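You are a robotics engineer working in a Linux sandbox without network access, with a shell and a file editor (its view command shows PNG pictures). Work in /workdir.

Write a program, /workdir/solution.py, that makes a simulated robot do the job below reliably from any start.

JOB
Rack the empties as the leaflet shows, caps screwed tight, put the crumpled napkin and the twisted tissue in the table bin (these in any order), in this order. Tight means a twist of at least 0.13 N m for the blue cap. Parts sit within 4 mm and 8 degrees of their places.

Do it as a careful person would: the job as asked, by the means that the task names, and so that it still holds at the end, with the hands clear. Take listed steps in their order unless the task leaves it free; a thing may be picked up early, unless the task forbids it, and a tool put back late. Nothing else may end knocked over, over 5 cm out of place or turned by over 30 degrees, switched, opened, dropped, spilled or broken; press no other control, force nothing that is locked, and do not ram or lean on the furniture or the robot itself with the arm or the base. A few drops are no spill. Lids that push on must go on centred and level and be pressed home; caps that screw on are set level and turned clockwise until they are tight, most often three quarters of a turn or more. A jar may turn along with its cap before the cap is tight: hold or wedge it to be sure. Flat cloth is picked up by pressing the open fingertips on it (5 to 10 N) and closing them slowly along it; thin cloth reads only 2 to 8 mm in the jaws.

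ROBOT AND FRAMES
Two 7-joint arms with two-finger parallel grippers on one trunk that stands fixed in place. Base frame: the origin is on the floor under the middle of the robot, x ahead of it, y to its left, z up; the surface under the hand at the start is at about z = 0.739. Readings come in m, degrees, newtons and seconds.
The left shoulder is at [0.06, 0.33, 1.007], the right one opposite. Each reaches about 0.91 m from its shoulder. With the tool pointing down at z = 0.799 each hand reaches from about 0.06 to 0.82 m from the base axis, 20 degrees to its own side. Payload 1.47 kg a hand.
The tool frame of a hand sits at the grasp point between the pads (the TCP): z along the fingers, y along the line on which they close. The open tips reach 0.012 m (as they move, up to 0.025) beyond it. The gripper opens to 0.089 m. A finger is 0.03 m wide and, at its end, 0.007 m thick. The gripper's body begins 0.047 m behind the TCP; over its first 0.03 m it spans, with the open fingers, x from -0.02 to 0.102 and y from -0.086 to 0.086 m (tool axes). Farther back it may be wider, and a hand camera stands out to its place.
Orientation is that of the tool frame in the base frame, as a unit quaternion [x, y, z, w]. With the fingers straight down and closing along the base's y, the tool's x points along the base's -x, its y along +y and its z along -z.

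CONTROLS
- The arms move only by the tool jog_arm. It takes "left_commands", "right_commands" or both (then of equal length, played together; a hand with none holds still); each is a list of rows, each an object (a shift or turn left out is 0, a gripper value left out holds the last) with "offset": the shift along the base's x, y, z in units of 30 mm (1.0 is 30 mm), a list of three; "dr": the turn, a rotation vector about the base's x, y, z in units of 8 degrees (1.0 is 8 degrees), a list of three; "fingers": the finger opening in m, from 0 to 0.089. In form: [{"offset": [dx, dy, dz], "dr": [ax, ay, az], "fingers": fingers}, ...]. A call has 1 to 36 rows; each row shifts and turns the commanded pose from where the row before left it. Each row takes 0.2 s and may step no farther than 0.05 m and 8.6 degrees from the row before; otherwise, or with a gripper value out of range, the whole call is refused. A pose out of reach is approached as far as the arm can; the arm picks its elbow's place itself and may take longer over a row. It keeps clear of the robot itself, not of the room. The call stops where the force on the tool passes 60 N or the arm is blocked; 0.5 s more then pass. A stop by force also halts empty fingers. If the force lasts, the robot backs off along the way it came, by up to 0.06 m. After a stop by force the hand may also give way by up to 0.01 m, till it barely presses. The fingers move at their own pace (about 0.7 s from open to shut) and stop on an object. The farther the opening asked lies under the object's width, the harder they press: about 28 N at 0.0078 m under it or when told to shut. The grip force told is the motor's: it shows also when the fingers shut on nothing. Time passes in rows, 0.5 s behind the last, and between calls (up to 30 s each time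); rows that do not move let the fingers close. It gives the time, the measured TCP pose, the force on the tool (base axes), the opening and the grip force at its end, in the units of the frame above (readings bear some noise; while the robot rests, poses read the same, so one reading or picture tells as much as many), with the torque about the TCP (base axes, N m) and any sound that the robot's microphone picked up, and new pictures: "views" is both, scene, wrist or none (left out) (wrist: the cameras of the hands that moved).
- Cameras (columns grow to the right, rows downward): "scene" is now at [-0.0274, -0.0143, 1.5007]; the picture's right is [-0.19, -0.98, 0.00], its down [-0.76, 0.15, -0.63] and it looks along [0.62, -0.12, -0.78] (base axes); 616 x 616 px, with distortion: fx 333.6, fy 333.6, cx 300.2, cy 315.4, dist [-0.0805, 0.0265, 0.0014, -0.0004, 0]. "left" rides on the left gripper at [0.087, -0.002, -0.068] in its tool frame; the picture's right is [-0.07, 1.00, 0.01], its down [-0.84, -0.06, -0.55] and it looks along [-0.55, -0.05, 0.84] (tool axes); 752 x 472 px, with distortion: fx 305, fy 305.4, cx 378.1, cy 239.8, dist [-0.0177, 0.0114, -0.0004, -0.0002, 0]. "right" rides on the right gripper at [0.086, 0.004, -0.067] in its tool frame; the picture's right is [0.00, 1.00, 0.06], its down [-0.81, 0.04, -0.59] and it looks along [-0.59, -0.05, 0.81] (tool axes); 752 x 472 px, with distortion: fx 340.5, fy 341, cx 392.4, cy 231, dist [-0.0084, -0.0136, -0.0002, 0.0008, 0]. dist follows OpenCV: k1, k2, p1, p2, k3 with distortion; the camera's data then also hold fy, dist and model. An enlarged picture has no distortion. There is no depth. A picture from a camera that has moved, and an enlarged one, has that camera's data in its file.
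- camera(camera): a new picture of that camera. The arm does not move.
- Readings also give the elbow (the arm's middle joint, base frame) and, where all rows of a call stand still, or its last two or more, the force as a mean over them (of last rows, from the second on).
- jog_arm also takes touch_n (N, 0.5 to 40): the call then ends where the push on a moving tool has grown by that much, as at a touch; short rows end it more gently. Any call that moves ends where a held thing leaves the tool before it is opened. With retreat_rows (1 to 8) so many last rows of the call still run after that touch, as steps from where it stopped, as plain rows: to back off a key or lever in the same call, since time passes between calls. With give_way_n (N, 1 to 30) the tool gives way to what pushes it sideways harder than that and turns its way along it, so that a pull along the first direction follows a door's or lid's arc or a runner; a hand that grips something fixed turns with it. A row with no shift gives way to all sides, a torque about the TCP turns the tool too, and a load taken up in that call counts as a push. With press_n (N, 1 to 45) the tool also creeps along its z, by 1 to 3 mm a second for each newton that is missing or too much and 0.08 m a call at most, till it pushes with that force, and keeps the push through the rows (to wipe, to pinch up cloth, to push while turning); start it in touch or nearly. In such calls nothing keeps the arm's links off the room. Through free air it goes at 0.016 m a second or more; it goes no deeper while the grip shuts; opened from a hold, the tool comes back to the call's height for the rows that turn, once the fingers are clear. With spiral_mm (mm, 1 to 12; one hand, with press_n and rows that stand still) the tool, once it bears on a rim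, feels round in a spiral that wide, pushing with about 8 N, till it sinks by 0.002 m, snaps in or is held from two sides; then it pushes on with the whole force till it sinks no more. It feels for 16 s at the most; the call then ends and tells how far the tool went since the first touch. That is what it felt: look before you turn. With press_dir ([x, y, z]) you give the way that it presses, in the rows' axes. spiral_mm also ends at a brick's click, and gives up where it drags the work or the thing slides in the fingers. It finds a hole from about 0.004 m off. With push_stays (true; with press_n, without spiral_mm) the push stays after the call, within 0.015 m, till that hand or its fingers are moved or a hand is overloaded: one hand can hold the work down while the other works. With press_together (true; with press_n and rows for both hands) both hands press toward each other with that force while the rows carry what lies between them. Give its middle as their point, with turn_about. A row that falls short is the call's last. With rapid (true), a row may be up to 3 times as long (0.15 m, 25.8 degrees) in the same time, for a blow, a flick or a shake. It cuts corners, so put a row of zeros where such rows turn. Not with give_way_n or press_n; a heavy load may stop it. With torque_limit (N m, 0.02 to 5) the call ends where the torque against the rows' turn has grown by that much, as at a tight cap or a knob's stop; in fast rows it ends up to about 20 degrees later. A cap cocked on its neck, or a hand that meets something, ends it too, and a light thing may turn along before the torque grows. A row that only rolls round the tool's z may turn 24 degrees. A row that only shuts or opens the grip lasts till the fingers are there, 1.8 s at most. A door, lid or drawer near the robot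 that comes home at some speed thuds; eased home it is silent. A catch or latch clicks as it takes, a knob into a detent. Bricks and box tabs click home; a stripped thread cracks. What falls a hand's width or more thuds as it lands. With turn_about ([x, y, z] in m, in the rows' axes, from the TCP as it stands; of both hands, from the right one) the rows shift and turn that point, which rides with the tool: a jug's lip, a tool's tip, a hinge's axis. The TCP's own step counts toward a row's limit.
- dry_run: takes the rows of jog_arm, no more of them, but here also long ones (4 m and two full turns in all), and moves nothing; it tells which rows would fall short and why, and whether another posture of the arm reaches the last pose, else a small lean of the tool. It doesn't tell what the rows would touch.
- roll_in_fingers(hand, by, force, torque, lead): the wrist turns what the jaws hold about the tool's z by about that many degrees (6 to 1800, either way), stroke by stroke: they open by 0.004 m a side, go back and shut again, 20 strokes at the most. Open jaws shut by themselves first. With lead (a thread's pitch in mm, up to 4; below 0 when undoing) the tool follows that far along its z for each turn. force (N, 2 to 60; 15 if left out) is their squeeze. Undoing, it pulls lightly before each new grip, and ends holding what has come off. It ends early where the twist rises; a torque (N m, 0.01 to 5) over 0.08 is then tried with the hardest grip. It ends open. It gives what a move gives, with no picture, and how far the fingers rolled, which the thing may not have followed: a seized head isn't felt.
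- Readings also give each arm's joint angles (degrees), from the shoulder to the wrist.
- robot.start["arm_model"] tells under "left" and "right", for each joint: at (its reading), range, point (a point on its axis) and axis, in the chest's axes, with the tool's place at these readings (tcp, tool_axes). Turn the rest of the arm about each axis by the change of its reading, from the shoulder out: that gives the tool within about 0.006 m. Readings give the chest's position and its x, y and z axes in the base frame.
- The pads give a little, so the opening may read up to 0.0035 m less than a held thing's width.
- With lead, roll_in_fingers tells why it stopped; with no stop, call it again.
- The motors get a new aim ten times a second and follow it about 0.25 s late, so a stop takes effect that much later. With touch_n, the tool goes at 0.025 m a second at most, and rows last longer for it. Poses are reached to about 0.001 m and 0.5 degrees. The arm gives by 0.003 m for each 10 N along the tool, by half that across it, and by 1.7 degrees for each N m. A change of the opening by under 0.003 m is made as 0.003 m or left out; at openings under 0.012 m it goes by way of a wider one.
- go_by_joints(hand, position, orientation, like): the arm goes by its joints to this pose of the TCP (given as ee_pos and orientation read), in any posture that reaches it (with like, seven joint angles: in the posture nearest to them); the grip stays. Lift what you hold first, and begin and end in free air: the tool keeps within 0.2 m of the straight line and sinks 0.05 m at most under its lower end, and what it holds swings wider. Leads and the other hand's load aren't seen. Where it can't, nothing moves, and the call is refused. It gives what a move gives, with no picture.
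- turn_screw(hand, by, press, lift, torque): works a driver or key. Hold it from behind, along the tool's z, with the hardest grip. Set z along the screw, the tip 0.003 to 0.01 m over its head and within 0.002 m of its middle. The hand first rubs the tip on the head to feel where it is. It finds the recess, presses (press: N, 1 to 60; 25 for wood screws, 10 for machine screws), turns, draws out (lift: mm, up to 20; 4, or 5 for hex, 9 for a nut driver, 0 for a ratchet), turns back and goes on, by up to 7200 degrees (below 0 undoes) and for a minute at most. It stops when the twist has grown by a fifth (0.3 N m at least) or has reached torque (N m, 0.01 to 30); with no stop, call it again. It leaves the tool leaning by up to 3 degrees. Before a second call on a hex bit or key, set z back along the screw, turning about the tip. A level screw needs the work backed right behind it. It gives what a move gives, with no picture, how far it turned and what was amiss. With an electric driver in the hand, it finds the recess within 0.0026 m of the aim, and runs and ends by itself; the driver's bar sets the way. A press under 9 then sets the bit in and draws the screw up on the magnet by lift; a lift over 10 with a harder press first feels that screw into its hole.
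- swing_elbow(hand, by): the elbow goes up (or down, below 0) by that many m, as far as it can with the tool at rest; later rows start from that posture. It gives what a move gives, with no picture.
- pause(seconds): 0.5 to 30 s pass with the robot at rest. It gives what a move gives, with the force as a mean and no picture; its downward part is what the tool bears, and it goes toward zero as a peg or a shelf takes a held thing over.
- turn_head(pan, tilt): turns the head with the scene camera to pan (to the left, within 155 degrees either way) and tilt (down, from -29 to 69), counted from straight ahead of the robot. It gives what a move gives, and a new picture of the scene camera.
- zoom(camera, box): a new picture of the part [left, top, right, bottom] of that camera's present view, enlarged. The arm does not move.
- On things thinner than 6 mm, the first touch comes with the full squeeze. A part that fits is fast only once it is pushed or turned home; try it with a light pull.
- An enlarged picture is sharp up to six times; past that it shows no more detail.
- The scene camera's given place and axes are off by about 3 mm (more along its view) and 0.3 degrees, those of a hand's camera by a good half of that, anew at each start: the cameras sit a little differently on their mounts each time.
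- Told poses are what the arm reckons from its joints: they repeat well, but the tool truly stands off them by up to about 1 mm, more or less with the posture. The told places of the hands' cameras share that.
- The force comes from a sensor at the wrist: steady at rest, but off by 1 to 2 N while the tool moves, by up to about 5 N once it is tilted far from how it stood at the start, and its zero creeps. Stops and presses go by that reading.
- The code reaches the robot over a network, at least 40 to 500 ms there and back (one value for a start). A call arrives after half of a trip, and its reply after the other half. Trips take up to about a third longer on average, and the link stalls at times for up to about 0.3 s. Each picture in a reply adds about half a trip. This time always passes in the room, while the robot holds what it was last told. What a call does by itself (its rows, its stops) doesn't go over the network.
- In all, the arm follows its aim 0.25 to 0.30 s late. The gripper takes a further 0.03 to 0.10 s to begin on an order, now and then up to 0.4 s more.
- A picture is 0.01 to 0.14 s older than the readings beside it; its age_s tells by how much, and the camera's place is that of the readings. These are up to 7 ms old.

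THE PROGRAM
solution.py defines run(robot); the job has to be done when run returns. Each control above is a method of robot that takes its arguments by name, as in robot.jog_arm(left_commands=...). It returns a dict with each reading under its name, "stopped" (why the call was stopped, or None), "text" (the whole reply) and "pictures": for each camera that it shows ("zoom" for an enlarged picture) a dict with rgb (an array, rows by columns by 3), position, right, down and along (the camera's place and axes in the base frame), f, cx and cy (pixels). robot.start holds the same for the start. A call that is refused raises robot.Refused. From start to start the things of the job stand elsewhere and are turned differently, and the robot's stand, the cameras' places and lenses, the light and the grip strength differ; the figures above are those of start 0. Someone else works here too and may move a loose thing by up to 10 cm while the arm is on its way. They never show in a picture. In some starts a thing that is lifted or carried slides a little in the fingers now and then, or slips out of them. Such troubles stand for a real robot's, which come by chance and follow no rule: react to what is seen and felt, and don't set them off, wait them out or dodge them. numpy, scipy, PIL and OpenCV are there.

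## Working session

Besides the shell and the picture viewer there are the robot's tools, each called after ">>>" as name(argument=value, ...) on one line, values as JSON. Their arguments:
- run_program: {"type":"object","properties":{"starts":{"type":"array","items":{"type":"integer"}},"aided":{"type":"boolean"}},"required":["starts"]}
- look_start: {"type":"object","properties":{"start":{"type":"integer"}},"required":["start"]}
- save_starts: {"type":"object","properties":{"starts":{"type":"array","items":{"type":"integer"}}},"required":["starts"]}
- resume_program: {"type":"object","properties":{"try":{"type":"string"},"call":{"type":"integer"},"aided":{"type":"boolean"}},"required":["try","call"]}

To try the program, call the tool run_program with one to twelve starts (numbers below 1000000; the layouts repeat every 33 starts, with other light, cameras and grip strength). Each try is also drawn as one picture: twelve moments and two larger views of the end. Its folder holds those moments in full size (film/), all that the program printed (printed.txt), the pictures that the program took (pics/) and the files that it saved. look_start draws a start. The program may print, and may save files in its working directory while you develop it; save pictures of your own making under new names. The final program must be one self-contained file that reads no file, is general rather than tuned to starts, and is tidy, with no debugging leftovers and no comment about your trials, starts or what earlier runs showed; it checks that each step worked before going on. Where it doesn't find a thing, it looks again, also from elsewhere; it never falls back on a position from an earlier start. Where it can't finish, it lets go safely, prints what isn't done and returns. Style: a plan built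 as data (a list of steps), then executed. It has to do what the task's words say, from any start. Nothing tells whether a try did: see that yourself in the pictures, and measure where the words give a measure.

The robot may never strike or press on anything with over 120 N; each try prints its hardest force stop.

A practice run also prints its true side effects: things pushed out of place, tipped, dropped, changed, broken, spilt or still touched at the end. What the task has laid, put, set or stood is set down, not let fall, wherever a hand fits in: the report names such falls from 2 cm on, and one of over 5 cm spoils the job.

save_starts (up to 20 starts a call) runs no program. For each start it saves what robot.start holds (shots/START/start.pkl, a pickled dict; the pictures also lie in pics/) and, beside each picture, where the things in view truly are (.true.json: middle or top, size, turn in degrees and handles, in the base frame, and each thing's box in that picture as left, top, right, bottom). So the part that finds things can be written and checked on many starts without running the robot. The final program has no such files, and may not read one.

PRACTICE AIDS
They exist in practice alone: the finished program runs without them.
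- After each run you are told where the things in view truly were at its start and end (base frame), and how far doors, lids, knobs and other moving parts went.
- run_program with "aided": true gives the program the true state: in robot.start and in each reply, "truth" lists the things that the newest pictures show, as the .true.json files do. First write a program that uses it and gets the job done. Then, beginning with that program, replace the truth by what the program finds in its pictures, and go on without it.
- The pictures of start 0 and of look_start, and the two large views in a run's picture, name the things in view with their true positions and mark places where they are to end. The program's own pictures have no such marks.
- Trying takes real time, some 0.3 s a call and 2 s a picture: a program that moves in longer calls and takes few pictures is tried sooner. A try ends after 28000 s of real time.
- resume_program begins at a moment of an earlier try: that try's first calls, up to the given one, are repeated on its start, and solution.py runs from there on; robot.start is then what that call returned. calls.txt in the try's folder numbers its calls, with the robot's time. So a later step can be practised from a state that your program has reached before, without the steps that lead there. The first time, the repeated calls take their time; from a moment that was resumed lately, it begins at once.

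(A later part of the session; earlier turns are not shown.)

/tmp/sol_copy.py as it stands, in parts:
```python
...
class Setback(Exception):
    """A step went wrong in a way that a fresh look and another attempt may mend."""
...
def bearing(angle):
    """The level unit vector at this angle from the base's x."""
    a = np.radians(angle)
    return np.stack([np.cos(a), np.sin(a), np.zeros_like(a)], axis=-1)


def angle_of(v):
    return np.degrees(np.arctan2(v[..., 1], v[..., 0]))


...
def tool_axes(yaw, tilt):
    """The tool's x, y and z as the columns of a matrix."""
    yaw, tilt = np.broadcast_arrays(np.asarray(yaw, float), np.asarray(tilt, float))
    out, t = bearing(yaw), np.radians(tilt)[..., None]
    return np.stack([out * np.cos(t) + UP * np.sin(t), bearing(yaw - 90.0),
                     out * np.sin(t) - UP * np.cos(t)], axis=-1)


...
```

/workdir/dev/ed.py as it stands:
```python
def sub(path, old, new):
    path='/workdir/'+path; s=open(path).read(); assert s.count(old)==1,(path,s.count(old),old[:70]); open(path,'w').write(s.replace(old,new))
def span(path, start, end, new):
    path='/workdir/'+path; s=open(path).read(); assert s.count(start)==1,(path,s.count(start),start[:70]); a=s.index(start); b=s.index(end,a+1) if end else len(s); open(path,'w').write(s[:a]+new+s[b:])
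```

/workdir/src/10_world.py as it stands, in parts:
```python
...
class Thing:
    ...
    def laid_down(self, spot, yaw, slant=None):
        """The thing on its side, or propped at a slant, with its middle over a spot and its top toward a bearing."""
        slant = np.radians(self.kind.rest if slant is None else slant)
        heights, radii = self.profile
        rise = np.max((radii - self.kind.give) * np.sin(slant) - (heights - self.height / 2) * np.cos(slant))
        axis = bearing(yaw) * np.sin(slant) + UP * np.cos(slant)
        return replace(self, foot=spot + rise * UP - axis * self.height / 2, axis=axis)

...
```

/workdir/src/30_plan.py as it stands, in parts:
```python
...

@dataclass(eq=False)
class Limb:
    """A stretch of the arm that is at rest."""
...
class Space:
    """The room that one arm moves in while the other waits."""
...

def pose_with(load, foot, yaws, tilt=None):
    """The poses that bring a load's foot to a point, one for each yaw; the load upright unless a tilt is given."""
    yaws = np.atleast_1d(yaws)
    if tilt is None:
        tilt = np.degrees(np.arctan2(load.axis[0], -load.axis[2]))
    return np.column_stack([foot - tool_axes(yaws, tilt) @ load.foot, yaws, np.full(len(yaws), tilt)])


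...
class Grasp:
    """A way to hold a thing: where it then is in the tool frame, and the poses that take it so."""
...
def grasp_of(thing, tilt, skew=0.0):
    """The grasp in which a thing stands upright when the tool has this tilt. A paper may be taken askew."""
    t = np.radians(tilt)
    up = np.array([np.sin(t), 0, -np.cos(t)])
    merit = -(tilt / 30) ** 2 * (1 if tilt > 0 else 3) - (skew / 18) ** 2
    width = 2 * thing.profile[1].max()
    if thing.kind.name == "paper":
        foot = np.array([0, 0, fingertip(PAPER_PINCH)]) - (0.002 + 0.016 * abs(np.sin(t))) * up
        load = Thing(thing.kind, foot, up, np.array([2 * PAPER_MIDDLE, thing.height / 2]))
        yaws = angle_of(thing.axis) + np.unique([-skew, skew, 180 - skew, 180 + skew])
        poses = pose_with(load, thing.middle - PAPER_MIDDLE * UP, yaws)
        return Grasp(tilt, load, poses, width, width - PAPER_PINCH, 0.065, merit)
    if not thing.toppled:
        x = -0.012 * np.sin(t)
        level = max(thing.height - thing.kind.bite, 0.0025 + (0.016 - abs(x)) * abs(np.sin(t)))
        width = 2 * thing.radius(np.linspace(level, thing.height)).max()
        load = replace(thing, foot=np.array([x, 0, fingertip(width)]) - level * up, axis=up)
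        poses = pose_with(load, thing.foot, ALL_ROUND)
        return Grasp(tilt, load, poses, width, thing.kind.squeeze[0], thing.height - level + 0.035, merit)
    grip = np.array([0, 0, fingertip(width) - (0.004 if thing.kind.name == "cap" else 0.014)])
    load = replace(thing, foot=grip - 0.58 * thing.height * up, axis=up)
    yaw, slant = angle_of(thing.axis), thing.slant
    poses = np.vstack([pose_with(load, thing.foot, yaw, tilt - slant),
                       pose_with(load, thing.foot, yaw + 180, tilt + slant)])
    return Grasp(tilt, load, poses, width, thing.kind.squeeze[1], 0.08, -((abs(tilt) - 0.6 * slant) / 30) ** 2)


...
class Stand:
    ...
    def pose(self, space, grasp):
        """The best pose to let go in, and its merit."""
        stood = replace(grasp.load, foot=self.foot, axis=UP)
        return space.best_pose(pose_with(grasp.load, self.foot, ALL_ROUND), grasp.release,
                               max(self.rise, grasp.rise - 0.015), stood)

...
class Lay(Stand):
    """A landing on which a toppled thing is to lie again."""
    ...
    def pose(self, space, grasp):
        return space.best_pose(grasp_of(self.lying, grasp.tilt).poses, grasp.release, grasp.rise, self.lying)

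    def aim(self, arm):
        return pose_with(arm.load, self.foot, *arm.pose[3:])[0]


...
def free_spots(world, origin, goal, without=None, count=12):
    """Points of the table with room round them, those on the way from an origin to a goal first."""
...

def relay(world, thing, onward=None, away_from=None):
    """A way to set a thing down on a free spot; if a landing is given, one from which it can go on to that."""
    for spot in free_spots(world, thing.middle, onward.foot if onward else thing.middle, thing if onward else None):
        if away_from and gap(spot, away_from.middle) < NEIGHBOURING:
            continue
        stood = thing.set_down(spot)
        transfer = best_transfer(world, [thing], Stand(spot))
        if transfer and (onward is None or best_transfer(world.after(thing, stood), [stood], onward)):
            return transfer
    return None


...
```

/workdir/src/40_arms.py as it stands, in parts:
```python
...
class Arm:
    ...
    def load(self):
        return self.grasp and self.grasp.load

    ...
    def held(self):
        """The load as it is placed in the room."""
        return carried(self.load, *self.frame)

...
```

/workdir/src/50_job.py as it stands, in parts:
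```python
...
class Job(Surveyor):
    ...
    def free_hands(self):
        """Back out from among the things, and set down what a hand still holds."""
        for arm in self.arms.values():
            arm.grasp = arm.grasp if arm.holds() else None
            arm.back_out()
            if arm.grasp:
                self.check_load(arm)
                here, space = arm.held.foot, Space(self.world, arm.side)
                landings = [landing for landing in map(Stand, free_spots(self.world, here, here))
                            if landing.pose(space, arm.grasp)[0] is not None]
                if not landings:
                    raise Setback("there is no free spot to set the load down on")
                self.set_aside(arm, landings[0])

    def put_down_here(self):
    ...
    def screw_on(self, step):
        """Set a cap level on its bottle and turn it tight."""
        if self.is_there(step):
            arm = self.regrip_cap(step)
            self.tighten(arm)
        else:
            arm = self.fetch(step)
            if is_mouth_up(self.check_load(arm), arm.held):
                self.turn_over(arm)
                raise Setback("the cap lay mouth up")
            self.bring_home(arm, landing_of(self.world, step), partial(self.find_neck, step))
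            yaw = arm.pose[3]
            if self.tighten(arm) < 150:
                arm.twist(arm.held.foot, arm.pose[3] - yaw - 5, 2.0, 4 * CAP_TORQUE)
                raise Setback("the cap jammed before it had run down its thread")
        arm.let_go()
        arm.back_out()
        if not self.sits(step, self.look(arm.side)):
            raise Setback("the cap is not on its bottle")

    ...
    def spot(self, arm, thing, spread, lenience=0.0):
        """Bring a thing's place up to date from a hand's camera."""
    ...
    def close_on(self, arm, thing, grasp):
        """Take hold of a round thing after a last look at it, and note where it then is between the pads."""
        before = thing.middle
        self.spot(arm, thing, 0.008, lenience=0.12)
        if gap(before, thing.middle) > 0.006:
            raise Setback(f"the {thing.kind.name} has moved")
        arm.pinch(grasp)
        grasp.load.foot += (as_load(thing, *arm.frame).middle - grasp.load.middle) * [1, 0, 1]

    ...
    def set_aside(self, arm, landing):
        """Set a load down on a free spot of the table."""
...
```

>>> run_program(starts=[107,108,109,110,111,112], aided=true)

```text
start 107: the program ran to its end; ended at 888 s after 489 calls; force stops 0; side effects: none; picture: runs/073_start107/film.png
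truly, at the start (base frame, m): drained bottle middle [0.679, -0.536, 0.83], turned -34.0 degrees; drained bottle middle [0.497, -0.417, 0.765], turned 171.0 degrees; drained can middle [0.567, -0.49, 0.81], turned -20.0 degrees; used tumbler middle [0.607, 0.318, 0.785], turned 43.0 degrees; used tumbler middle [0.793, -0.221, 0.785], turned 50.0 degrees; paper cup middle [0.454, -0.089, 0.777], turned 90.0 degrees; blue cap middle [0.479, 0.065, 0.746], turned -80.0 degrees; blue cap middle [0.422, 0.039, 0.746], turned -114.0 degrees; crumpled napkin middle [0.526, 0.318, 0.751]; twisted tissue middle [0.542, 0.195, 0.749]; clearing caddy middle [0.633, -0.09, 0.759], turned -88.0 degrees; table bin middle [0.749, 0.209, 0.8], turned 150.0 degrees
truly, at the end (base frame, m): drained bottle middle [0.677, 0.009, 0.836], turned -24.0 degrees; drained bottle middle [0.682, -0.089, 0.836], turned 167.0 degrees; drained can middle [0.685, -0.185, 0.816], turned 30.0 degrees; used tumbler middle [0.589, 0.005, 0.791], turned 3.0 degrees; used tumbler middle [0.593, -0.091, 0.791], turned 79.0 degrees; paper cup middle [0.596, -0.187, 0.783], turned -169.0 degrees; blue cap middle [0.677, 0.009, 0.924], turned 157.0 degrees; blue cap middle [0.682, -0.089, 0.924], turned -167.0 degrees; crumpled napkin middle [0.751, 0.233, 0.758]; table bin top [0.749, 0.209, 0.744], turned 150.0 degrees; twisted tissue middle [0.752, 0.186, 0.754]

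start 108: the program ran to its end; ended at 873 s after 520 calls; force stops 0; side effects: none; picture: runs/073_start108/film.png
truly, at the start (base frame, m): drained bottle middle [0.529, 0.065, 0.818], turned -1.0 degrees; drained bottle middle [0.612, -0.217, 0.759], turned -172.0 degrees; drained can middle [0.713, -0.132, 0.8], turned -44.0 degrees; used tumbler middle [0.68, 0.565, 0.777], turned -126.0 degrees; used tumbler middle [0.501, 0.268, 0.777], turned -1.0 degrees; paper cup middle [0.87, -0.194, 0.77], turned -29.0 degrees; blue cap middle [0.501, 0.201, 0.742], turned 8.0 degrees; blue cap middle [0.458, 0.163, 0.742], turned 25.0 degrees; crumpled napkin middle [0.485, 0.479, 0.748]; table bin top [0.664, 0.374, 0.74], turned -169.0 degrees; twisted tissue middle [0.527, 0.362, 0.746]; table bin middle [0.664, 0.374, 0.797], turned -169.0 degrees; clearing caddy middle [0.691, 0.126, 0.754], turned -73.0 degrees
truly, at the end (base frame, m): drained bottle middle [0.709, 0.223, 0.824], turned -25.0 degrees; drained bottle middle [0.733, 0.14, 0.824], turned -86.0 degrees; drained can middle [0.758, 0.056, 0.805], turned -5.0 degrees; used tumbler middle [0.63, 0.199, 0.783], turned -87.0 degrees; used tumbler middle [0.657, 0.115, 0.783], turned -21.0 degrees; paper cup middle [0.683, 0.032, 0.775], turned 14.0 degrees; blue cap middle [0.733, 0.14, 0.903], turned 117.0 degrees; blue cap middle [0.709, 0.223, 0.903], turned -88.0 degrees; crumpled napkin middle [0.661, 0.389, 0.755]; table bin top [0.664, 0.374, 0.74], turned -169.0 degrees; twisted tissue middle [0.665, 0.342, 0.751]

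start 109: the program ran to its end; ended at 856 s after 446 calls; force stops 0; side effects: none; picture: runs/073_start109/film.png
truly, at the start (base frame, m): drained bottle middle [0.709, -0.333, 0.833], turned 109.0 degrees; drained bottle middle [0.531, -0.467, 0.774], turned 144.0 degrees; drained can middle [0.461, -0.198, 0.815], turned -90.0 degrees; used tumbler middle [0.561, 0.301, 0.792], turned 53.0 degrees; used tumbler middle [0.472, 0.063, 0.792], turned 2.0 degrees; paper cup middle [0.565, -0.31, 0.785], turned -2.0 degrees; blue cap middle [0.727, -0.027, 0.757], turned -126.0 degrees; blue cap middle [0.455, -0.024, 0.757], turned 107.0 degrees; crumpled napkin middle [0.458, 0.298, 0.763]; twisted tissue middle [0.481, 0.176, 0.761]; table bin middle [0.588, 0.164, 0.812], turned -95.0 degrees; clearing caddy middle [0.598, -0.105, 0.769], turned -91.0 degrees
truly, at the end (base frame, m): drained bottle middle [0.644, -0.017, 0.839], turned 92.0 degrees; drained bottle middle [0.643, -0.107, 0.839], turned 173.0 degrees; drained can middle [0.641, -0.193, 0.82], turned -70.0 degrees; used tumbler middle [0.562, -0.105, 0.798], turned -47.0 degrees; used tumbler middle [0.564, -0.017, 0.798], turned 2.0 degrees; paper cup middle [0.561, -0.192, 0.791], turned 28.0 degrees; blue cap middle [0.644, -0.017, 0.918], turned 149.0 degrees; blue cap middle [0.643, -0.107, 0.918], turned 48.0 degrees; crumpled napkin middle [0.556, 0.144, 0.77]; table bin top [0.588, 0.164, 0.756], turned -95.0 degrees; twisted tissue middle [0.612, 0.191, 0.765]

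start 110: the program ran to its end; ended at 829 s after 499 calls; force stops 0; side effects: none; picture: runs/073_start110/film.png
truly, at the start (base frame, m): drained bottle middle [0.448, 0.297, 0.822], turned 16.0 degrees; drained bottle middle [0.55, -0.315, 0.765], turned 178.0 degrees; drained can middle [0.826, -0.329, 0.804], turned -78.0 degrees; used tumbler middle [0.629, -0.474, 0.782], turned 76.0 degrees; used tumbler middle [0.658, -0.358, 0.782], turned 71.0 degrees; paper cup middle [0.537, 0.183, 0.775], turned -164.0 degrees; blue cap middle [0.491, -0.101, 0.748], turned 14.0 degrees; blue cap middle [0.553, -0.165, 0.748], turned 88.0 degrees; crumpled napkin middle [0.502, 0.394, 0.754]; twisted tissue middle [0.536, 0.274, 0.752]; clearing caddy middle [0.681, -0.031, 0.759], turned -112.0 degrees
truly, at the end (base frame, m): drained bottle middle [0.752, 0.034, 0.828], turned -104.0 degrees; drained bottle middle [0.721, -0.047, 0.828], turned -118.0 degrees; drained can middle [0.689, -0.126, 0.81], turned -58.0 degrees; used tumbler middle [0.648, -0.018, 0.788], turned 25.0 degrees; used tumbler middle [0.68, 0.062, 0.788], turned 92.0 degrees; paper cup middle [0.615, -0.096, 0.78], turned 146.0 degrees; blue cap middle [0.752, 0.034, 0.906], turned 158.0 degrees; blue cap middle [0.721, -0.047, 0.906], turned -126.0 degrees; crumpled napkin middle [0.753, 0.423, 0.761]; twisted tissue middle [0.765, 0.388, 0.758]

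start 111: the program ran to its end; ended at 781 s after 470 calls; force stops 0; side effects: none; picture: runs/073_start111/film.png
truly, at the start (base frame, m): drained bottle middle [0.728, -0.281, 0.837], turned 76.0 degrees; drained bottle middle [0.544, -0.404, 0.771], turned 177.0 degrees; drained can middle [0.624, -0.378, 0.816], turned 68.0 degrees; used tumbler middle [0.739, -0.389, 0.791], turned -125.0 degrees; used tumbler middle [0.645, 0.351, 0.791], turned 180.0 degrees; paper cup middle [0.559, 0.144, 0.783], turned -95.0 degrees; blue cap middle [0.464, -0.153, 0.752], turned -134.0 degrees; blue cap middle [0.453, 0.159, 0.752], turned 34.0 degrees; crumpled napkin middle [0.544, 0.351, 0.757]; twisted tissue middle [0.559, 0.227, 0.755]; table bin middle [0.709, 0.195, 0.811], turned -113.0 degrees; clearing caddy middle [0.664, -0.087, 0.766], turned -75.0 degrees
truly, at the end (base frame, m): drained bottle middle [0.687, 0.021, 0.843], turned 81.0 degrees; drained bottle middle [0.71, -0.073, 0.843], turned -175.0 degrees; drained can middle [0.737, -0.169, 0.823], turned 107.0 degrees; used tumbler middle [0.6, -0.004, 0.798], turned -52.0 degrees; used tumbler middle [0.48, -0.174, 0.773], turned -146.0 degrees; paper cup middle [0.559, 0.144, 0.783], turned -95.0 degrees; blue cap middle [0.687, 0.021, 0.931], turned -58.0 degrees; blue cap middle [0.71, -0.073, 0.931], turned 114.0 degrees; crumpled napkin middle [0.544, 0.351, 0.757]; twisted tissue middle [0.559, 0.227, 0.755]
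Not done: rack glass (front middle); rack cup (fro

start 112: the program ran to its end; ended at 1021 s after 630 calls; force stops 0; side effects: none; picture: runs/073_start112/film.png
truly, at the start (base frame, m): drained bottle middle [0.583, -0.762, 0.835], turned -20.0 degrees; drained bottle middle [0.354, -0.562, 0.772], turned 127.0 degrees; drained can middle [0.441, -0.296, 0.815], turned 42.0 degrees; used tumbler middle [0.571, -0.197, 0.791], turned 131.0 degrees; used tumbler middle [0.875, -0.089, 0.791], turned 101.0 degrees; paper cup middle [0.442, -0.714, 0.783], turned -34.0 degrees; blue cap middle [0.469, -0.229, 0.753], turned 132.0 degrees; blue cap middle [0.455, -0.6, 0.753], turned -61.0 degrees; crumpled napkin middle [0.721, -0.003, 0.759]; twisted tissue middle [0.665, -0.114, 0.757]; clearing caddy middle [0.589, -0.409, 0.766], turned -128.0 degrees; table bin middle [0.739, -0.208, 0.811], turned 79.0 degrees; leaflet middle [0.826, -0.518, 0.888], turned -135.0 degrees
truly, at the end (base frame, m): drained bottle middle [0.685, -0.364, 0.841], turned -14.0 degrees; drained bottle middle [0.627, -0.439, 0.841], turned 91.0 degrees; drained can middle [0.568, -0.511, 0.821], turned 42.0 degrees; used tumbler middle [0.615, -0.31, 0.797], turned 121.0 degrees; used tumbler middle [0.559, -0.384, 0.797], turned -8.0 degrees; paper cup middle [0.5, -0.459, 0.789], turned 16.0 degrees; blue cap middle [0.627, -0.439, 0.926], turned 11.0 degrees; blue cap middle [0.685, -0.364, 0.926], turned -70.0 degrees; crumpled napkin middle [0.741, -0.213, 0.766]; twisted tissue middle [0.742, -0.178, 0.761]
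```

```bash
cd /workdir; python3 dev/pinches.py 073; dev/sum 073 | sed -E 's/ g[0-9.]+//g; s/ m-0\.[0-9]+//g; s/ t[0-9]+!//g' | cut -c1-250; n=$(grep -m1 -E '>> rack glass' runs/073_start111/log.txt | sed -E 's/^\[([0-9]+)\].*/\1/'); awk -F'[][]' -v n=$n '$2>=n-14 && $2<=n+30' runs/073_start111/moves.txt | grep -vE '  grip|camera|zoom|pause' | sed -E 's/ T \[[^]]*\]//' | cut -c1-170 | head -30
```

```text
neck
107:0 6 9 | 107:1 0 11 | 108:0 1 18 | 108:10 | 109:2 21 | 109:0 16 | 110:4 13 | 110:1 10 | 111:1 12 | 111:0 10 | 112:0 15 | 112:1 15
ly
107:2 10 | 108:0 9 | 109:0 16 | 110:2 14 | 111:1 8 | 112:0 9
can
107:1 19 | 108:0 10 | 109:12 | 110:8 | 111:7 | 111:2 18 | 112:16
073_start107 |botr16 |botr-65 |botr8 |capl16 |capr0 |canr0 |glal16 |glar16 |cupr8 q[355]cup.21 
   [355] >> rack cup (front right): the cup is not where it was
    |cupr-10 |papl0 |papl0 real 879 cpu 79 clock 884.6 MB 404
073_start108 d14.6 |botl0 |botr75 L[127]e4f0 |botl8 |capl0 |capl16 |canr32 |glal8 |glal8 |cupr32 
   [388] >> rack cup (front right): stopped in row 2 (right hand): the held thing left the tool; the commanded po
    |cupr32 L[440]e4f1 |papl0 |papl8 real 874 cpu 73 clock 871.4 MB 404
073_start109 |botr0 |botr-55 |botr0 |capr0 |capr8 d22.3 |canr0 |glar0 |glal0 |cupr16 |papl16 |papl-20 q[420]bin.55 real 872 cpu 67 clock 852.6 MB 394
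073_start110 |botr24 |botr-55 |botr16 |capl24 |capr16 |canr24 d5.4 |glar16 |glar0 |cupl8 |papl0 q[462]bin.53 |papl0 q[486]bin.54 real 856 cpu 69 clock 828.2 MB 404
073_start111 |botr16 |canr0 |botr-65 |botr16 |capl16 |capr16 |canr8 |glar8 |glal8 <heard: thud> 
   [405] >> rack glass (front middle): stopped in row 6 (left hand): the held thing left the tool; the commanded 
    |glal105 L[452]e1f15 
   [455] >> rack glass (front middle): it can't be lined up with its place
    
   [456] >> rack glass (front middle): there is no free spot to set the load down on
    
   [457] >> rack glass (front middle): there is no free spot to set the load down on
    
   [458] >> rack glass (front middle): there is no free spot to set the load down on
    
   [459] >> rack glass (front middle): there is no free spot to set the load down on
    
   [460] >> rack glass (front middle): there is no free spot to set the load down on
    
   [461] >> there is no free spot to set the load down on
    
   [470] >> Not done: rack glass (front middle); rack cup (front right); throw away paper; throw away paper; look
    real 785 cpu 76 clock 781.0 MB 404
073_start112 |botr8 |botr-65 
   [116] >> rack bottle (back middle): the bottle has moved
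    |botr-65 
   [153] >> rack bottle (back middle): the bottle has moved
    |botr-65 
   [218] >> rack bottle (back middle): the bottle has moved
    |botr-65 
   [255] >> rack bottle (back middle): the bottle has moved
    |botr-55 |botr-10 |capr0 |capr-10 |canr0 |glar8 |glar40 |cupr16 |papr24 |papr-20 real 950 cpu 84 clock 1018.5 MB 412
[391]   near glass q=0.71 err[0.9 -0.0 0.8] tilt 0/0.0 moved [1.0 -1.0]
[392] 676.4 l 1r  (0.644 0.351 0.895 0 8) F [0.3, -0.5, -0.1] w 0.0801 0.1 q [-11, 21, 10, 105, -5, 47, 1]  
[393] 679.7 l 13r {'touch_n': 4.0} (0.645 0.352 0.835 -0 8) F [-0.1, -0.2, 0.3] w 0.0801 0.1 q [-11, 26, 9, 108, -5, 38, 1]  
[394]   near glass q=0.68 err[-0.2 0.4 0.8] tilt 0/0.0 moved [-1.2 0.5]
[395] 681.8 l 3r  (0.645 0.351 0.835 -0 8) F [-0.3, -0.6, 0.3] w 0.0605 16.9 q [-11, 26, 9, 108, -6, 38, 1]  
[396] 683.2 l 3r  (0.645 0.351 0.896 -0 8) F [0.2, -0.1, -1.9] w 0.0605 16.7 q [-11, 20, 10, 105, -4, 46, 0]  
[397]   load glass q=0.63 err[0.2 -1.0 1.4] tilt 0/1.2 dfoot [1.1 -1.2 -0.7]
[398] 685.8 l 6r  (0.644 0.351 1.064 -0 9) F [-0.6, 0.1, 0.7] w 0.0563 0.1 q [-11, 14, 10, 86, -2, 72, -1] stopped in row 6 (left hand): the held thing left the tool; the
[405] >> rack glass (front middle): stopped in row 6 (left hand): the held thing left the tool; the commanded pose is now the measured one
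[420] 712.4 l 6r  (0.526 0.320 1.182 -4 30) F [0.2, -0.1, 0.1] w 0.0563 0.0 q [-10, -24, 8, 116, 8, 58, -8]  
[421] 714.4 l 6r  (0.407 0.287 1.300 -7 52) F [0.6, 0.4, -0.3] w 0.0563 0.1 q [-5, -53, 5, 127, 12, 55, -9]  
[422] 716.1 l 3r  (0.408 0.287 1.300 -7 52) F [0.5, 0.6, -0.6] w 0.0886 0.1 q [-5, -53, 6, 127, 12, 54, -9]  
[423] 717.5 r 3r  (0.410 -0.330 1.300 0 49) F [1.5, -0.6, -1.6] w 0.0886 0.0 q [0, -50, 0, 124, 0, 58, 0]  
[424]   !!NEW used tumbler (0.794 0.341 0.773) 88 150
[431]   caddy q=0.98 (0.664 -0.087 0.744) 14.9 1.083
[431]   search glass (0.795 0.341 0.774) lying 0.72
[431]   survey {'thorough': False} missing {} cup1 pap7 pap1 gla1
[431]   transfer left glass tilt 105.0 pick(0.801 0.341 0.781 -4 17) -> Lay(0.425 -0.154 0.772)
[432] 726.7 l 3r  (0.408 0.287 1.300 -7 52) F [0.6, 0.5, -0.7] w 0.0805 0.1 q [-5, -53, 6, 127, 12, 54, -9]  
[433] 728.7 l 6r  (0.539 0.305 1.198 -6 41) F [0.0, 0.6, -0.3] w 0.0805 0.0 q [-7, -27, 7, 122, 10, 45, -10]  
[434] 730.6 l 6r  (0.669 0.323 1.097 -4 29) F [-0.1, 0.0, -0.1] w 0.0805 0.2 q [-9, 4, 9, 102, 2, 46, -5]  
[435] 733.2 l 6r  (0.801 0.341 0.995 -4 17) F [0.3, 0.0, -0.6] w 0.0805 0.0 q [-5, 46, 7, 52, -4, 66, -3]  
```

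```bash
cd /workdir; awk -F'[][]' '$2>=100 && $2<=320' runs/073_start112/log.txt | grep -E 'near|load|transfer|NEW' | cut -c1-120;  awk -F'[][]' '$2>=435 && $2<=470' runs/073_start111/log.txt | grep -E 'near|load|transfer|NEW|down' | cut -c1-120; grep -B7 -A3 'short 22.3' runs/073_start109/log.txt | cut -c1-120
```

```text
[107]   !!NEW drained bottle (0.683 -0.364 0.841) 0 59
[107]   near bottle q=0.70 err[0.4 -0.3 -0.2] tilt 0/0.0 moved [-0.1 -0.0]
[107]   transfer right bottle tilt -65.0 pick(0.368 -0.555 0.778 -149 27) -> Stand(0.297 -0.605 0.745)
[113]   near bottle q=0.39 err[-0.8 -0.6 -0.5] tilt 92/92.0 moved [0.2 1.2]
[116]   near bottle q=0.36 err[-7.0 -3.7 -0.5] tilt 92/92.0 moved [-6.2 -3.2]
[144]   transfer right bottle tilt -65.0 pick(0.368 -0.555 0.778 -149 27) -> Stand(0.297 -0.605 0.745)
[150]   near bottle q=0.41 err[-0.9 -0.8 -0.5] tilt 92/92.0 moved [0.2 1.0]
[153]   near bottle q=0.35 err[-7.3 -3.7 -0.5] tilt 92/92.0 moved [-6.4 -2.9]
[209]   transfer right bottle tilt -65.0 pick(0.368 -0.555 0.778 -149 27) -> Stand(0.297 -0.605 0.745)
[215]   near bottle q=0.38 err[-1.3 -0.4 -0.5] tilt 92/92.0 moved [-0.3 1.5]
[218]   near bottle q=0.33 err[-7.1 -3.7 -0.5] tilt 92/92.0 moved [-5.8 -3.3]
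[246]   transfer right bottle tilt -65.0 pick(0.368 -0.555 0.778 -149 27) -> Stand(0.297 -0.605 0.745)
[252]   near bottle q=0.37 err[-0.9 -0.6 -0.5] tilt 92/92.0 moved [0.2 1.3]
[255]   near bottle q=0.35 err[-7.1 -3.7 -0.5] tilt 92/92.0 moved [-6.2 -3.1]
[310]   transfer right bottle tilt -55.0 pick(0.369 -0.554 0.777 -149 37) -> Stand(0.297 -0.605 0.745)
[316]   near bottle q=0.36 err[-0.7 -0.6 -0.5] tilt 92/92.0 moved [0.2 1.3]
[320]   near bottle q=0.44 err[-0.7 -0.6 -0.5] tilt 92/92.0 moved [0.0 -0.0]
[437]   near glass q=0.73 err[2.2 -0.4 0.9] tilt 88/87.7 moved [1.2 -0.5]
[441]   near glass q=0.73 err[1.7 -0.1 0.9] tilt 88/87.7 moved [-0.4 0.3]
[444]   load glass q=0.72 err[1.5 -0.6 0.8] tilt 88/87.8 dfoot [0.2 -0.3 -0.3]
[452]   load glass q=0.70 err[1.1 -0.3 1.0] tilt 76/76.1 dfoot [-2.6 0.1 14.8]
[453]   load glass q=0.71 err[1.1 -0.3 1.2] tilt 76/76.2 dfoot [0.0 0.1 -0.1]
[454]   load glass q=0.70 err[1.1 -0.4 1.3] tilt 76/76.2 dfoot [0.1 0.1 -0.1]
[455]   load glass q=0.69 err[1.1 -0.5 1.3] tilt 76/76.2 dfoot [-0.0 0.1 -0.0]
[456]   load glass q=0.70 err[1.1 -0.5 1.2] tilt 76/76.2 dfoot [-0.0 0.0 0.0]
[456] >> rack glass (front middle): there is no free spot to set the load down on
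[457]   load glass q=0.70 err[1.1 -0.5 1.3] tilt 76/76.2 dfoot [0.0 0.0 -0.0]
[457] >> rack glass (front middle): there is no free spot to set the load down on
[458]   load glass q=0.70 err[1.1 -0.4 1.2] tilt 76/76.1 dfoot [-0.0 -0.0 0.0]
[458] >> rack glass (front middle): there is no free spot to set the load down on
[459]   load glass q=0.70 err[1.1 -0.4 1.2] tilt 76/76.2 dfoot [0.0 0.1 -0.0]
[459] >> rack glass (front middle): there is no free spot to set the load down on
[460]   load glass q=0.70 err[1.1 -0.5 1.2] tilt 76/76.1 dfoot [0.0 0.0 0.0]
[460] >> rack glass (front middle): there is no free spot to set the load down on
[461]   load glass q=0.69 err[1.1 -0.5 1.2] tilt 76/76.1 dfoot [0.0 0.0 -0.0]
[461] >> there is no free spot to set the load down on
[237]   near cap q=0.78 err[0.4 0.1 -0.6] tilt 0/0.0 moved [0.4 -0.1]
[238]   grip 19.5 -> 31.3 27.9N
[240]   load cap q=0.74 err[0.5 0.2 -0.3] tilt 0/0.2 dfoot [0.4 -0.0 -0.1]
[241]   load cap q=0.74 err[0.8 0.4 -0.0] tilt 0/0.5 dfoot [0.3 0.0 -0.3]
[241]   mouth False -0.10 err[0.8 0.4 -0.0] tilt 0/0.5
[245]   load cap q=0.76 err[-0.8 1.0 -0.1] tilt 0/1.1 dfoot [-0.1 -0.6 -0.2]
[245]   near neck q=0.80 err[-0.6 -0.5 -0.8] tilt 0/0.0 moved [-0.3 1.9]
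[248]   down short 22.3
[249]   load cap q=0.78 err[-1.6 0.6 0.0] tilt 1/0.9 dfoot [-0.2 0.1 -0.1]
[251]   load cap q=0.77 err[-1.1 1.0 0.0] tilt 1/0.5 dfoot [-0.0 0.2 -0.0]
[251]   near neck q=0.81 err[-0.7 -0.5 -0.8] tilt 0/0.0 moved [-0.4 1.8]
```

```bash
cd /workdir/dev; python - <<'E'
from ed import *
span('src/30_plan.py','def pose_with(load','@dataclass\nclass Grasp','''def pose_with(load, foot, yaws, lean=0.0):
    """The poses, one for each yaw, in which a load stands on a point, upright or leaning away from the camera."""
    yaws, tilt = np.atleast_1d(yaws), np.degrees(np.arctan2(load.axis[0], -load.axis[2])) + lean
    return np.column_stack([foot - tool_axes(yaws, tilt) @ load.foot, yaws, np.full(len(yaws), tilt)])


def poses_along(load, lying):
    """The two poses in which a load lies as this toppled thing does."""
    yaw = angle_of(lying.axis)
    return np.vstack([pose_with(load, lying.foot, yaw, -lying.slant),
                      pose_with(load, lying.foot, yaw + 180, lying.slant)])


''')
sub('src/30_plan.py','''    yaw, slant = angle_of(thing.axis), thing.slant
    poses = np.vstack([pose_with(load, thing.foot, yaw, tilt - slant),
                       pose_with(load, thing.foot, yaw + 180, tilt + slant)])
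    return Grasp(tilt, load, poses, width, thing.kind.squeeze[1], 0.08, -((abs(tilt) - 0.6 * slant) / 30) ** 2)
''','''    merit = -((abs(tilt) - 0.6 * thing.slant) / 30) ** 2
    return Grasp(tilt, load, poses_along(load, thing), width, thing.kind.squeeze[1], 0.08, merit)
''')
sub('src/30_plan.py','''grasp_of(self.lying, grasp.tilt).poses, grasp.release''','''poses_along(grasp.load, self.lying), grasp.release''')
sub('src/30_plan.py','''        return pose_with(arm.load, self.foot, *arm.pose[3:])[0]
''','''        yaw = arm.pose[3]
        return pose_with(arm.load, self.foot, yaw, -self.lying.slant * np.sign(bearing(yaw) @ self.lying.axis))[0]
''')
sub('src/50_job.py','''                here, space = arm.held.foot, Space(self.world, arm.side)
                landings = [landing for landing in map(Stand, free_spots(self.world, here, here))
                            if landing.pose(space, arm.grasp)[0] is not None]
                if not landings:
                    raise Setback("there is no free spot to set the load down on")
                self.set_aside(arm, landings[0])
''','''                self.set_aside(arm, nearest_landing(self.world, arm.side, arm.grasp, arm.held))
''')
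sub('src/30_plan.py','''def relay(world''','''def nearest_landing(world, side, grasp, held):
    """A free spot on which a hand can stand what it holds, or else lay it."""
    spots, space = list(free_spots(world, held.foot, held.foot)), Space(world, side)
    for landing in (*map(Stand, spots), *(Lay(held.laid_down(spot, angle_of(held.axis))) for spot in spots)):
        if landing.pose(space, grasp)[0] is not None:
            return landing
    raise Setback("there is no free spot to set the load down on")


def relay(world''')
sub('src/50_job.py','''        """Take hold of a round thing after a last look at it, and note where it then is between the pads."""
        before = thing.middle
        self.spot(arm, thing, 0.008, lenience=0.12)
''','''        """Take hold of a round thing, after a last look if it stands, and note where it then is between the pads."""
        before = thing.middle
        if not thing.toppled:
            self.spot(arm, thing, 0.008, lenience=0.12)
''')
E
cd ..; grep -n -B3 -A3 'class Grasp' src/30_plan.py | head -12; dev/build; cd dev; (python t_lying.py 1 20 > /tmp/a 2>&1 & python t_lying.py 2 20 > /tmp/b 2>&1; wait; cat /tmp/a /tmp/b | grep -E 'NONE|LONG|^[0-9]+ [0-9]+$|Error')
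```

```text
190-
191-
192-@dataclass
193:class Grasp:
194-    """A way to hold a thing: where it then is in the tool frame, and the poses that take it so."""
195-    tilt: float         # the tool's tilt at which the thing stands upright
196-    load: Thing
2222 solution.py
44 (0.892 -0.303 0.739) -18 r0.83 wall0.29 near0.019 NONE 2s
42 (0.786 -0.096 0.735) -62 r0.76 wall0.41 near0.037 cupr32S NONE 5s
51 (0.845 0.184 0.736) -58 r0.80 wall0.99 near0.040 NONE 2s
42 (0.761 -0.061 0.735) -77 r0.75 wall0.45 near0.001 NONE 2s
51 (0.570 -0.159 0.736) 64 r0.54 wall0.59 near0.015 NONE 3s
15 20
51 (0.809 0.156 0.736) -39 r0.77 wall0.95 near0.004 NONE 2s
42 (0.791 -0.151 0.735) 78 r0.75 wall0.36 near0.039 cupr32S NONE 5s
18 20
```

>>> run_program(starts=[111,113,114,115,116,117], aided=true)

```text
start 111: the program ran to its end; ended at 1098 s after 678 calls; force stops 0; side effects: none; picture: runs/074_start111/film.png
truly, at the start (base frame, m): drained bottle middle [0.728, -0.281, 0.837], turned 76.0 degrees; drained bottle middle [0.544, -0.404, 0.771], turned 177.0 degrees; drained can middle [0.624, -0.378, 0.816], turned 68.0 degrees; used tumbler middle [0.739, -0.389, 0.791], turned -125.0 degrees; used tumbler middle [0.645, 0.351, 0.791], turned 180.0 degrees; paper cup middle [0.559, 0.144, 0.783], turned -95.0 degrees; blue cap middle [0.464, -0.153, 0.752], turned -134.0 degrees; blue cap middle [0.453, 0.159, 0.752], turned 34.0 degrees; crumpled napkin middle [0.544, 0.351, 0.757]; twisted tissue middle [0.559, 0.227, 0.755]; table bin middle [0.709, 0.195, 0.811], turned -113.0 degrees; clearing caddy middle [0.664, -0.087, 0.766], turned -75.0 degrees
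truly, at the end (base frame, m): drained bottle middle [0.687, 0.021, 0.843], turned 70.0 degrees; drained bottle middle [0.711, -0.073, 0.843], turned -180.0 degrees; drained can middle [0.736, -0.168, 0.823], turned 106.0 degrees; used tumbler middle [0.599, -0.003, 0.798], turned -55.0 degrees; used tumbler middle [0.625, -0.098, 0.798], turned 153.0 degrees; paper cup middle [0.65, -0.192, 0.789], turned 137.0 degrees; blue cap middle [0.687, 0.021, 0.931], turned -69.0 degrees; blue cap middle [0.711, -0.073, 0.931], turned 107.0 degrees; crumpled napkin middle [0.705, 0.225, 0.765]; table bin top [0.709, 0.195, 0.75], turned -113.0 degrees; twisted tissue middle [0.707, 0.186, 0.764]

start 113: the program ran to its end; ended at 788 s after 419 calls; force stops 0; side effects: none; picture: runs/074_start113/film.png
truly, at the start (base frame, m): drained bottle middle [0.499, -0.312, 0.814], turned -10.0 degrees; drained bottle middle [0.431, -0.463, 0.755], turned 139.0 degrees; drained can middle [0.65, -0.479, 0.796], turned 92.0 degrees; used tumbler middle [0.674, 0.101, 0.773], turned 115.0 degrees; used tumbler middle [0.568, -0.639, 0.773], turned 19.0 degrees; paper cup middle [0.591, -0.061, 0.766], turned 144.0 degrees; blue cap middle [0.451, -0.163, 0.737], turned -100.0 degrees; blue cap middle [0.413, -0.295, 0.737], turned -171.0 degrees; crumpled napkin middle [0.6, 0.145, 0.744]; twisted tissue middle [0.594, 0.02, 0.742]; clearing caddy middle [0.686, -0.253, 0.75], turned -68.0 degrees; table bin middle [0.808, -0.012, 0.794], turned -22.0 degrees
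truly, at the end (base frame, m): drained bottle middle [0.695, -0.156, 0.82], turned -37.0 degrees; drained bottle middle [0.727, -0.235, 0.82], turned 140.0 degrees; drained can middle [0.76, -0.318, 0.802], turned 82.0 degrees; used tumbler middle [0.652, -0.266, 0.779], turned 55.0 degrees; used tumbler middle [0.619, -0.185, 0.779], turned 111.0 degrees; paper cup middle [0.685, -0.349, 0.771], turned 94.0 degrees; blue cap middle [0.695, -0.156, 0.9], turned -161.0 degrees; blue cap middle [0.727, -0.235, 0.9], turned 113.0 degrees; crumpled napkin middle [0.81, -0.011, 0.752]; twisted tissue middle [0.802, 0.015, 0.746]

start 114: the program ran to its end; ended at 748 s after 477 calls; force stops 0; side effects: none; picture: runs/074_start114/film.png
truly, at the start (base frame, m): drained bottle middle [0.64, -0.595, 0.823], turned 50.0 degrees; drained bottle middle [0.479, -0.403, 0.758], turned -171.0 degrees; drained can middle [0.609, -0.323, 0.803], turned -115.0 degrees; used tumbler middle [0.607, 0.303, 0.778], turned -2.0 degrees; used tumbler middle [0.646, -0.463, 0.778], turned 119.0 degrees; paper cup middle [0.439, 0.027, 0.77], turned -2.0 degrees; blue cap middle [0.418, -0.175, 0.739], turned -104.0 degrees; blue cap middle [0.463, -0.126, 0.739], turned 48.0 degrees; crumpled napkin middle [0.501, 0.286, 0.745]; twisted tissue middle [0.52, 0.163, 0.743]; clearing caddy middle [0.628, -0.099, 0.753], turned -71.0 degrees; table bin middle [0.646, 0.162, 0.8], turned -114.0 degrees
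truly, at the end (base frame, m): drained bottle middle [0.643, 0.005, 0.829], turned 63.0 degrees; drained bottle middle [0.675, -0.085, 0.829], turned 132.0 degrees; drained can middle [0.706, -0.173, 0.809], turned -135.0 degrees; used tumbler middle [0.591, -0.113, 0.785], turned -91.0 degrees; used tumbler middle [0.559, -0.021, 0.785], turned -171.0 degrees; paper cup middle [0.622, -0.204, 0.776], turned -106.0 degrees; blue cap middle [0.643, 0.005, 0.917], turned -63.0 degrees; blue cap middle [0.675, -0.085, 0.917], turned 12.0 degrees; crumpled napkin middle [0.628, 0.145, 0.751]; table bin top [0.646, 0.162, 0.738], turned -114.0 degrees; twisted tissue middle [0.656, 0.187, 0.748]

start 115: the program ran to its end; ended at 775 s after 459 calls; force stops 0; side effects: none; picture: runs/074_start115/film.png
truly, at the start (base frame, m): drained bottle middle [0.689, -0.291, 0.825], turned 62.0 degrees; drained bottle middle [0.476, -0.345, 0.764], turned 174.0 degrees; drained can middle [0.455, -0.178, 0.806], turned 176.0 degrees; used tumbler middle [0.59, -0.21, 0.783], turned 9.0 degrees; used tumbler middle [0.635, -0.371, 0.783], turned -3.0 degrees; paper cup middle [0.615, 0.402, 0.775], turned 30.0 degrees; blue cap middle [0.432, 0.034, 0.746], turned 5.0 degrees; blue cap middle [0.427, 0.196, 0.746], turned -42.0 degrees; crumpled napkin middle [0.44, 0.373, 0.752]; table bin top [0.654, 0.22, 0.744], turned -66.0 degrees; twisted tissue middle [0.476, 0.254, 0.75]; table bin middle [0.654, 0.22, 0.803], turned -66.0 degrees; clearing caddy middle [0.637, -0.014, 0.759], turned -100.0 degrees
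truly, at the end (base frame, m): drained bottle middle [0.698, 0.068, 0.831], turned 62.0 degrees; drained bottle middle [0.681, -0.021, 0.831], turned 117.0 degrees; drained can middle [0.665, -0.111, 0.812], turned -174.0 degrees; used tumbler middle [0.614, 0.081, 0.789], turned 29.0 degrees; used tumbler middle [0.6, -0.008, 0.789], turned 28.0 degrees; paper cup middle [0.583, -0.097, 0.781], turned -25.0 degrees; blue cap middle [0.698, 0.068, 0.913], turned -109.0 degrees; blue cap middle [0.681, -0.021, 0.913], turned 144.0 degrees; crumpled napkin middle [0.655, 0.257, 0.761]; table bin top [0.654, 0.22, 0.744], turned -66.0 degrees; twisted tissue middle [0.656, 0.218, 0.757]

start 116: the program ran to its end; ended at 867 s after 545 calls; force stops 0; side effects: none; picture: runs/074_start116/film.png
truly, at the start (base frame, m): drained bottle middle [0.66, -0.339, 0.827], turned 5.0 degrees; drained bottle middle [0.569, -0.379, 0.77], turned 178.0 degrees; drained can middle [0.723, 0.383, 0.809], turned -132.0 degrees; used tumbler middle [0.547, 0.014, 0.788], turned 138.0 degrees; used tumbler middle [0.804, -0.42, 0.788], turned 10.0 degrees; paper cup middle [0.56, -0.136, 0.78], turned -160.0 degrees; blue cap middle [0.528, -0.047, 0.753], turned 35.0 degrees; blue cap middle [0.626, 0.107, 0.753], turned 64.0 degrees; crumpled napkin middle [0.565, 0.303, 0.76]; twisted tissue middle [0.589, 0.181, 0.758]; clearing caddy middle [0.707, -0.117, 0.765], turned -71.0 degrees
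truly, at the end (base frame, m): drained bottle middle [0.721, -0.022, 0.833], turned -17.0 degrees; drained bottle middle [0.748, -0.102, 0.833], turned 154.0 degrees; drained can middle [0.775, -0.184, 0.815], turned -132.0 degrees; used tumbler middle [0.647, -0.049, 0.793], turned 38.0 degrees; used tumbler middle [0.674, -0.129, 0.793], turned 81.0 degrees; paper cup middle [0.702, -0.209, 0.786], turned 150.0 degrees; blue cap middle [0.748, -0.102, 0.91], turned 80.0 degrees; blue cap middle [0.721, -0.022, 0.91], turned 136.0 degrees; crumpled napkin middle [0.768, 0.186, 0.767]; twisted tissue middle [0.784, 0.147, 0.764]

start 117: the program ran to its end; ended at 991 s after 579 calls; force stops 0; side effects: none; picture: runs/074_start117/film.png
truly, at the start (base frame, m): drained bottle middle [0.626, -0.526, 0.816], turned 10.0 degrees; drained bottle middle [0.546, -0.474, 0.76], turned 173.0 degrees; drained can middle [0.9, 0.19, 0.799], turned 158.0 degrees; used tumbler middle [0.535, -0.196, 0.777], turned 50.0 degrees; used tumbler middle [0.511, 0.004, 0.777], turned 120.0 degrees; paper cup middle [0.685, -0.418, 0.77], turned -82.0 degrees; blue cap middle [0.468, -0.248, 0.743], turned 156.0 degrees; blue cap middle [0.568, -0.109, 0.743], turned -105.0 degrees; crumpled napkin middle [0.644, 0.272, 0.75]; twisted tissue middle [0.637, 0.147, 0.748]; clearing caddy middle [0.708, -0.154, 0.755], turned -106.0 degrees
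truly, at the end (base frame, m): drained bottle middle [0.772, -0.084, 0.822], turned -5.0 degrees; drained bottle middle [0.748, -0.164, 0.822], turned 174.0 degrees; drained can middle [0.725, -0.246, 0.804], turned 159.0 degrees; used tumbler middle [0.675, -0.143, 0.783], turned -149.0 degrees; used tumbler middle [0.699, -0.063, 0.783], turned 108.0 degrees; paper cup middle [0.651, -0.225, 0.776], turned -136.0 degrees; blue cap middle [0.772, -0.084, 0.898], turned -100.0 degrees; blue cap middle [0.748, -0.164, 0.898], turned 22.0 degrees; crumpled napkin middle [0.756, 0.083, 0.757]; twisted tissue middle [0.763, 0.043, 0.753]
```

```bash
cd /workdir && ls && ls runs 2>/dev/null | tail -20 && awk 'length>120' src/*.py | head && wc -l src/*.py && cat dev/build
```

```text
dev
out
pics
runs
shots
solution.py
src
start0
071_start84
071_start85
072_start105
072_start34
072_start52
072_start68
072_start78
072_start84
073_start107
073_start108
073_start109
073_start110
073_start111
073_start112
074_start111
074_start113
074_start114
074_start115
074_start116
074_start117
    75 src/00_head.py
    31 src/05_steps.py
   341 src/10_world.py
    95 src/15_hand.py
   193 src/20_view.py
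   223 src/25_find.py
    97 src/27_stock.py
   436 src/30_plan.py
   177 src/40_arms.py
   547 src/50_job.py
  2215 total
#!/bin/bash
# dev/build [final]
cd /workdir; cat src/*.py > solution.py; [ "$1" = final ] || cat dev/wrap.py >> solution.py
python3 -m pyflakes solution.py 2>/dev/null; python3 -m py_compile solution.py && wc -l solution.py; rm -rf __pycache__
```

```bash
cd /workdir && dev/sum 074 | sed -E 's/ g[0-9.]+//g; s/ m-0\.[0-9]+//g; s/ t[0-9]+!//g' | cut -c1-400 | head -120
```

```text
074_start111 |botr16 |canr0 |botr-65 |botr16 |capl16 |capr16 L[289]e3f1 |canr8 |glar8 q[378]glass.50 |glal8 
   [417] >> rack glass (front middle): stopped in row 2 (left hand): the held thing left the tool; the commanded 
    |glal90 |glar75 |glal8 |cupr8 L[552]e21f25 
   [552] >> rack cup (front right): it has slid too far in the fingers
    L[560]e22f1 L[565]e21f1 d-0.8 L[569]e22f1 |cupr-10 |papl0 |papl0 q[652]bin.55 real 1085 cpu 94 clock 1095.6 MB 404
074_start113 |botr0 |botr-55 L[124]e5f8 L[130]e7f1 d4.6 |botr8 |capr0 |capr0 |canr8 |glar0 |glar16 |cupr0 |papr0 |papr16 real 829 cpu 67 clock 784.1 MB 405
074_start114 |botr8 |botr-65 |botr0 |capl0 q[175]neck.38 d23.3 d22.2 d23.3 |capr0 |canr0 |glar8 |glal0 |cupr8 q[351]cup.22 
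   [351] >> rack cup (front right): the cup is not where it was
    |cupr-10 d-1.5 |papl8 |papl-10 real 796 cpu 75 clock 746.8 MB 404
074_start115 |botr24 d-1.6 |botr-65 |botr8 |capl8 |capr16 |canr0 |glar8 q[314]glass.51 L[323]e3f7 |glar16 |cupl8 q[371]cup.54 L[379]e3f0 L[387]e3f1 |papl0 |papl0 real 809 cpu 74 clock 773.0 MB 403
074_start116 |botr16 |botr-55 L[128]e6f8 d4.1 |botr16 |capr24 |capr16 |canl16 |canr16 |glal-10 |glar24 |cupr0 |papl0 |papl0 real 893 cpu 68 clock 865.7 MB 403
074_start117 |botr24 d-1.6 |botr-55 L[129]e5f2 L[135]e5f1 |botr8 d-1.8 |capr24 |capr16 |canl40 |canr0 |glar8 |glar8 q[417]glass.19 
   [417] >> rack glass (front middle): the glass is not where it was
    |glar-10 |cupr0 |papl0 |papl8 real 985 cpu 74 clock 987.8 MB 405
```

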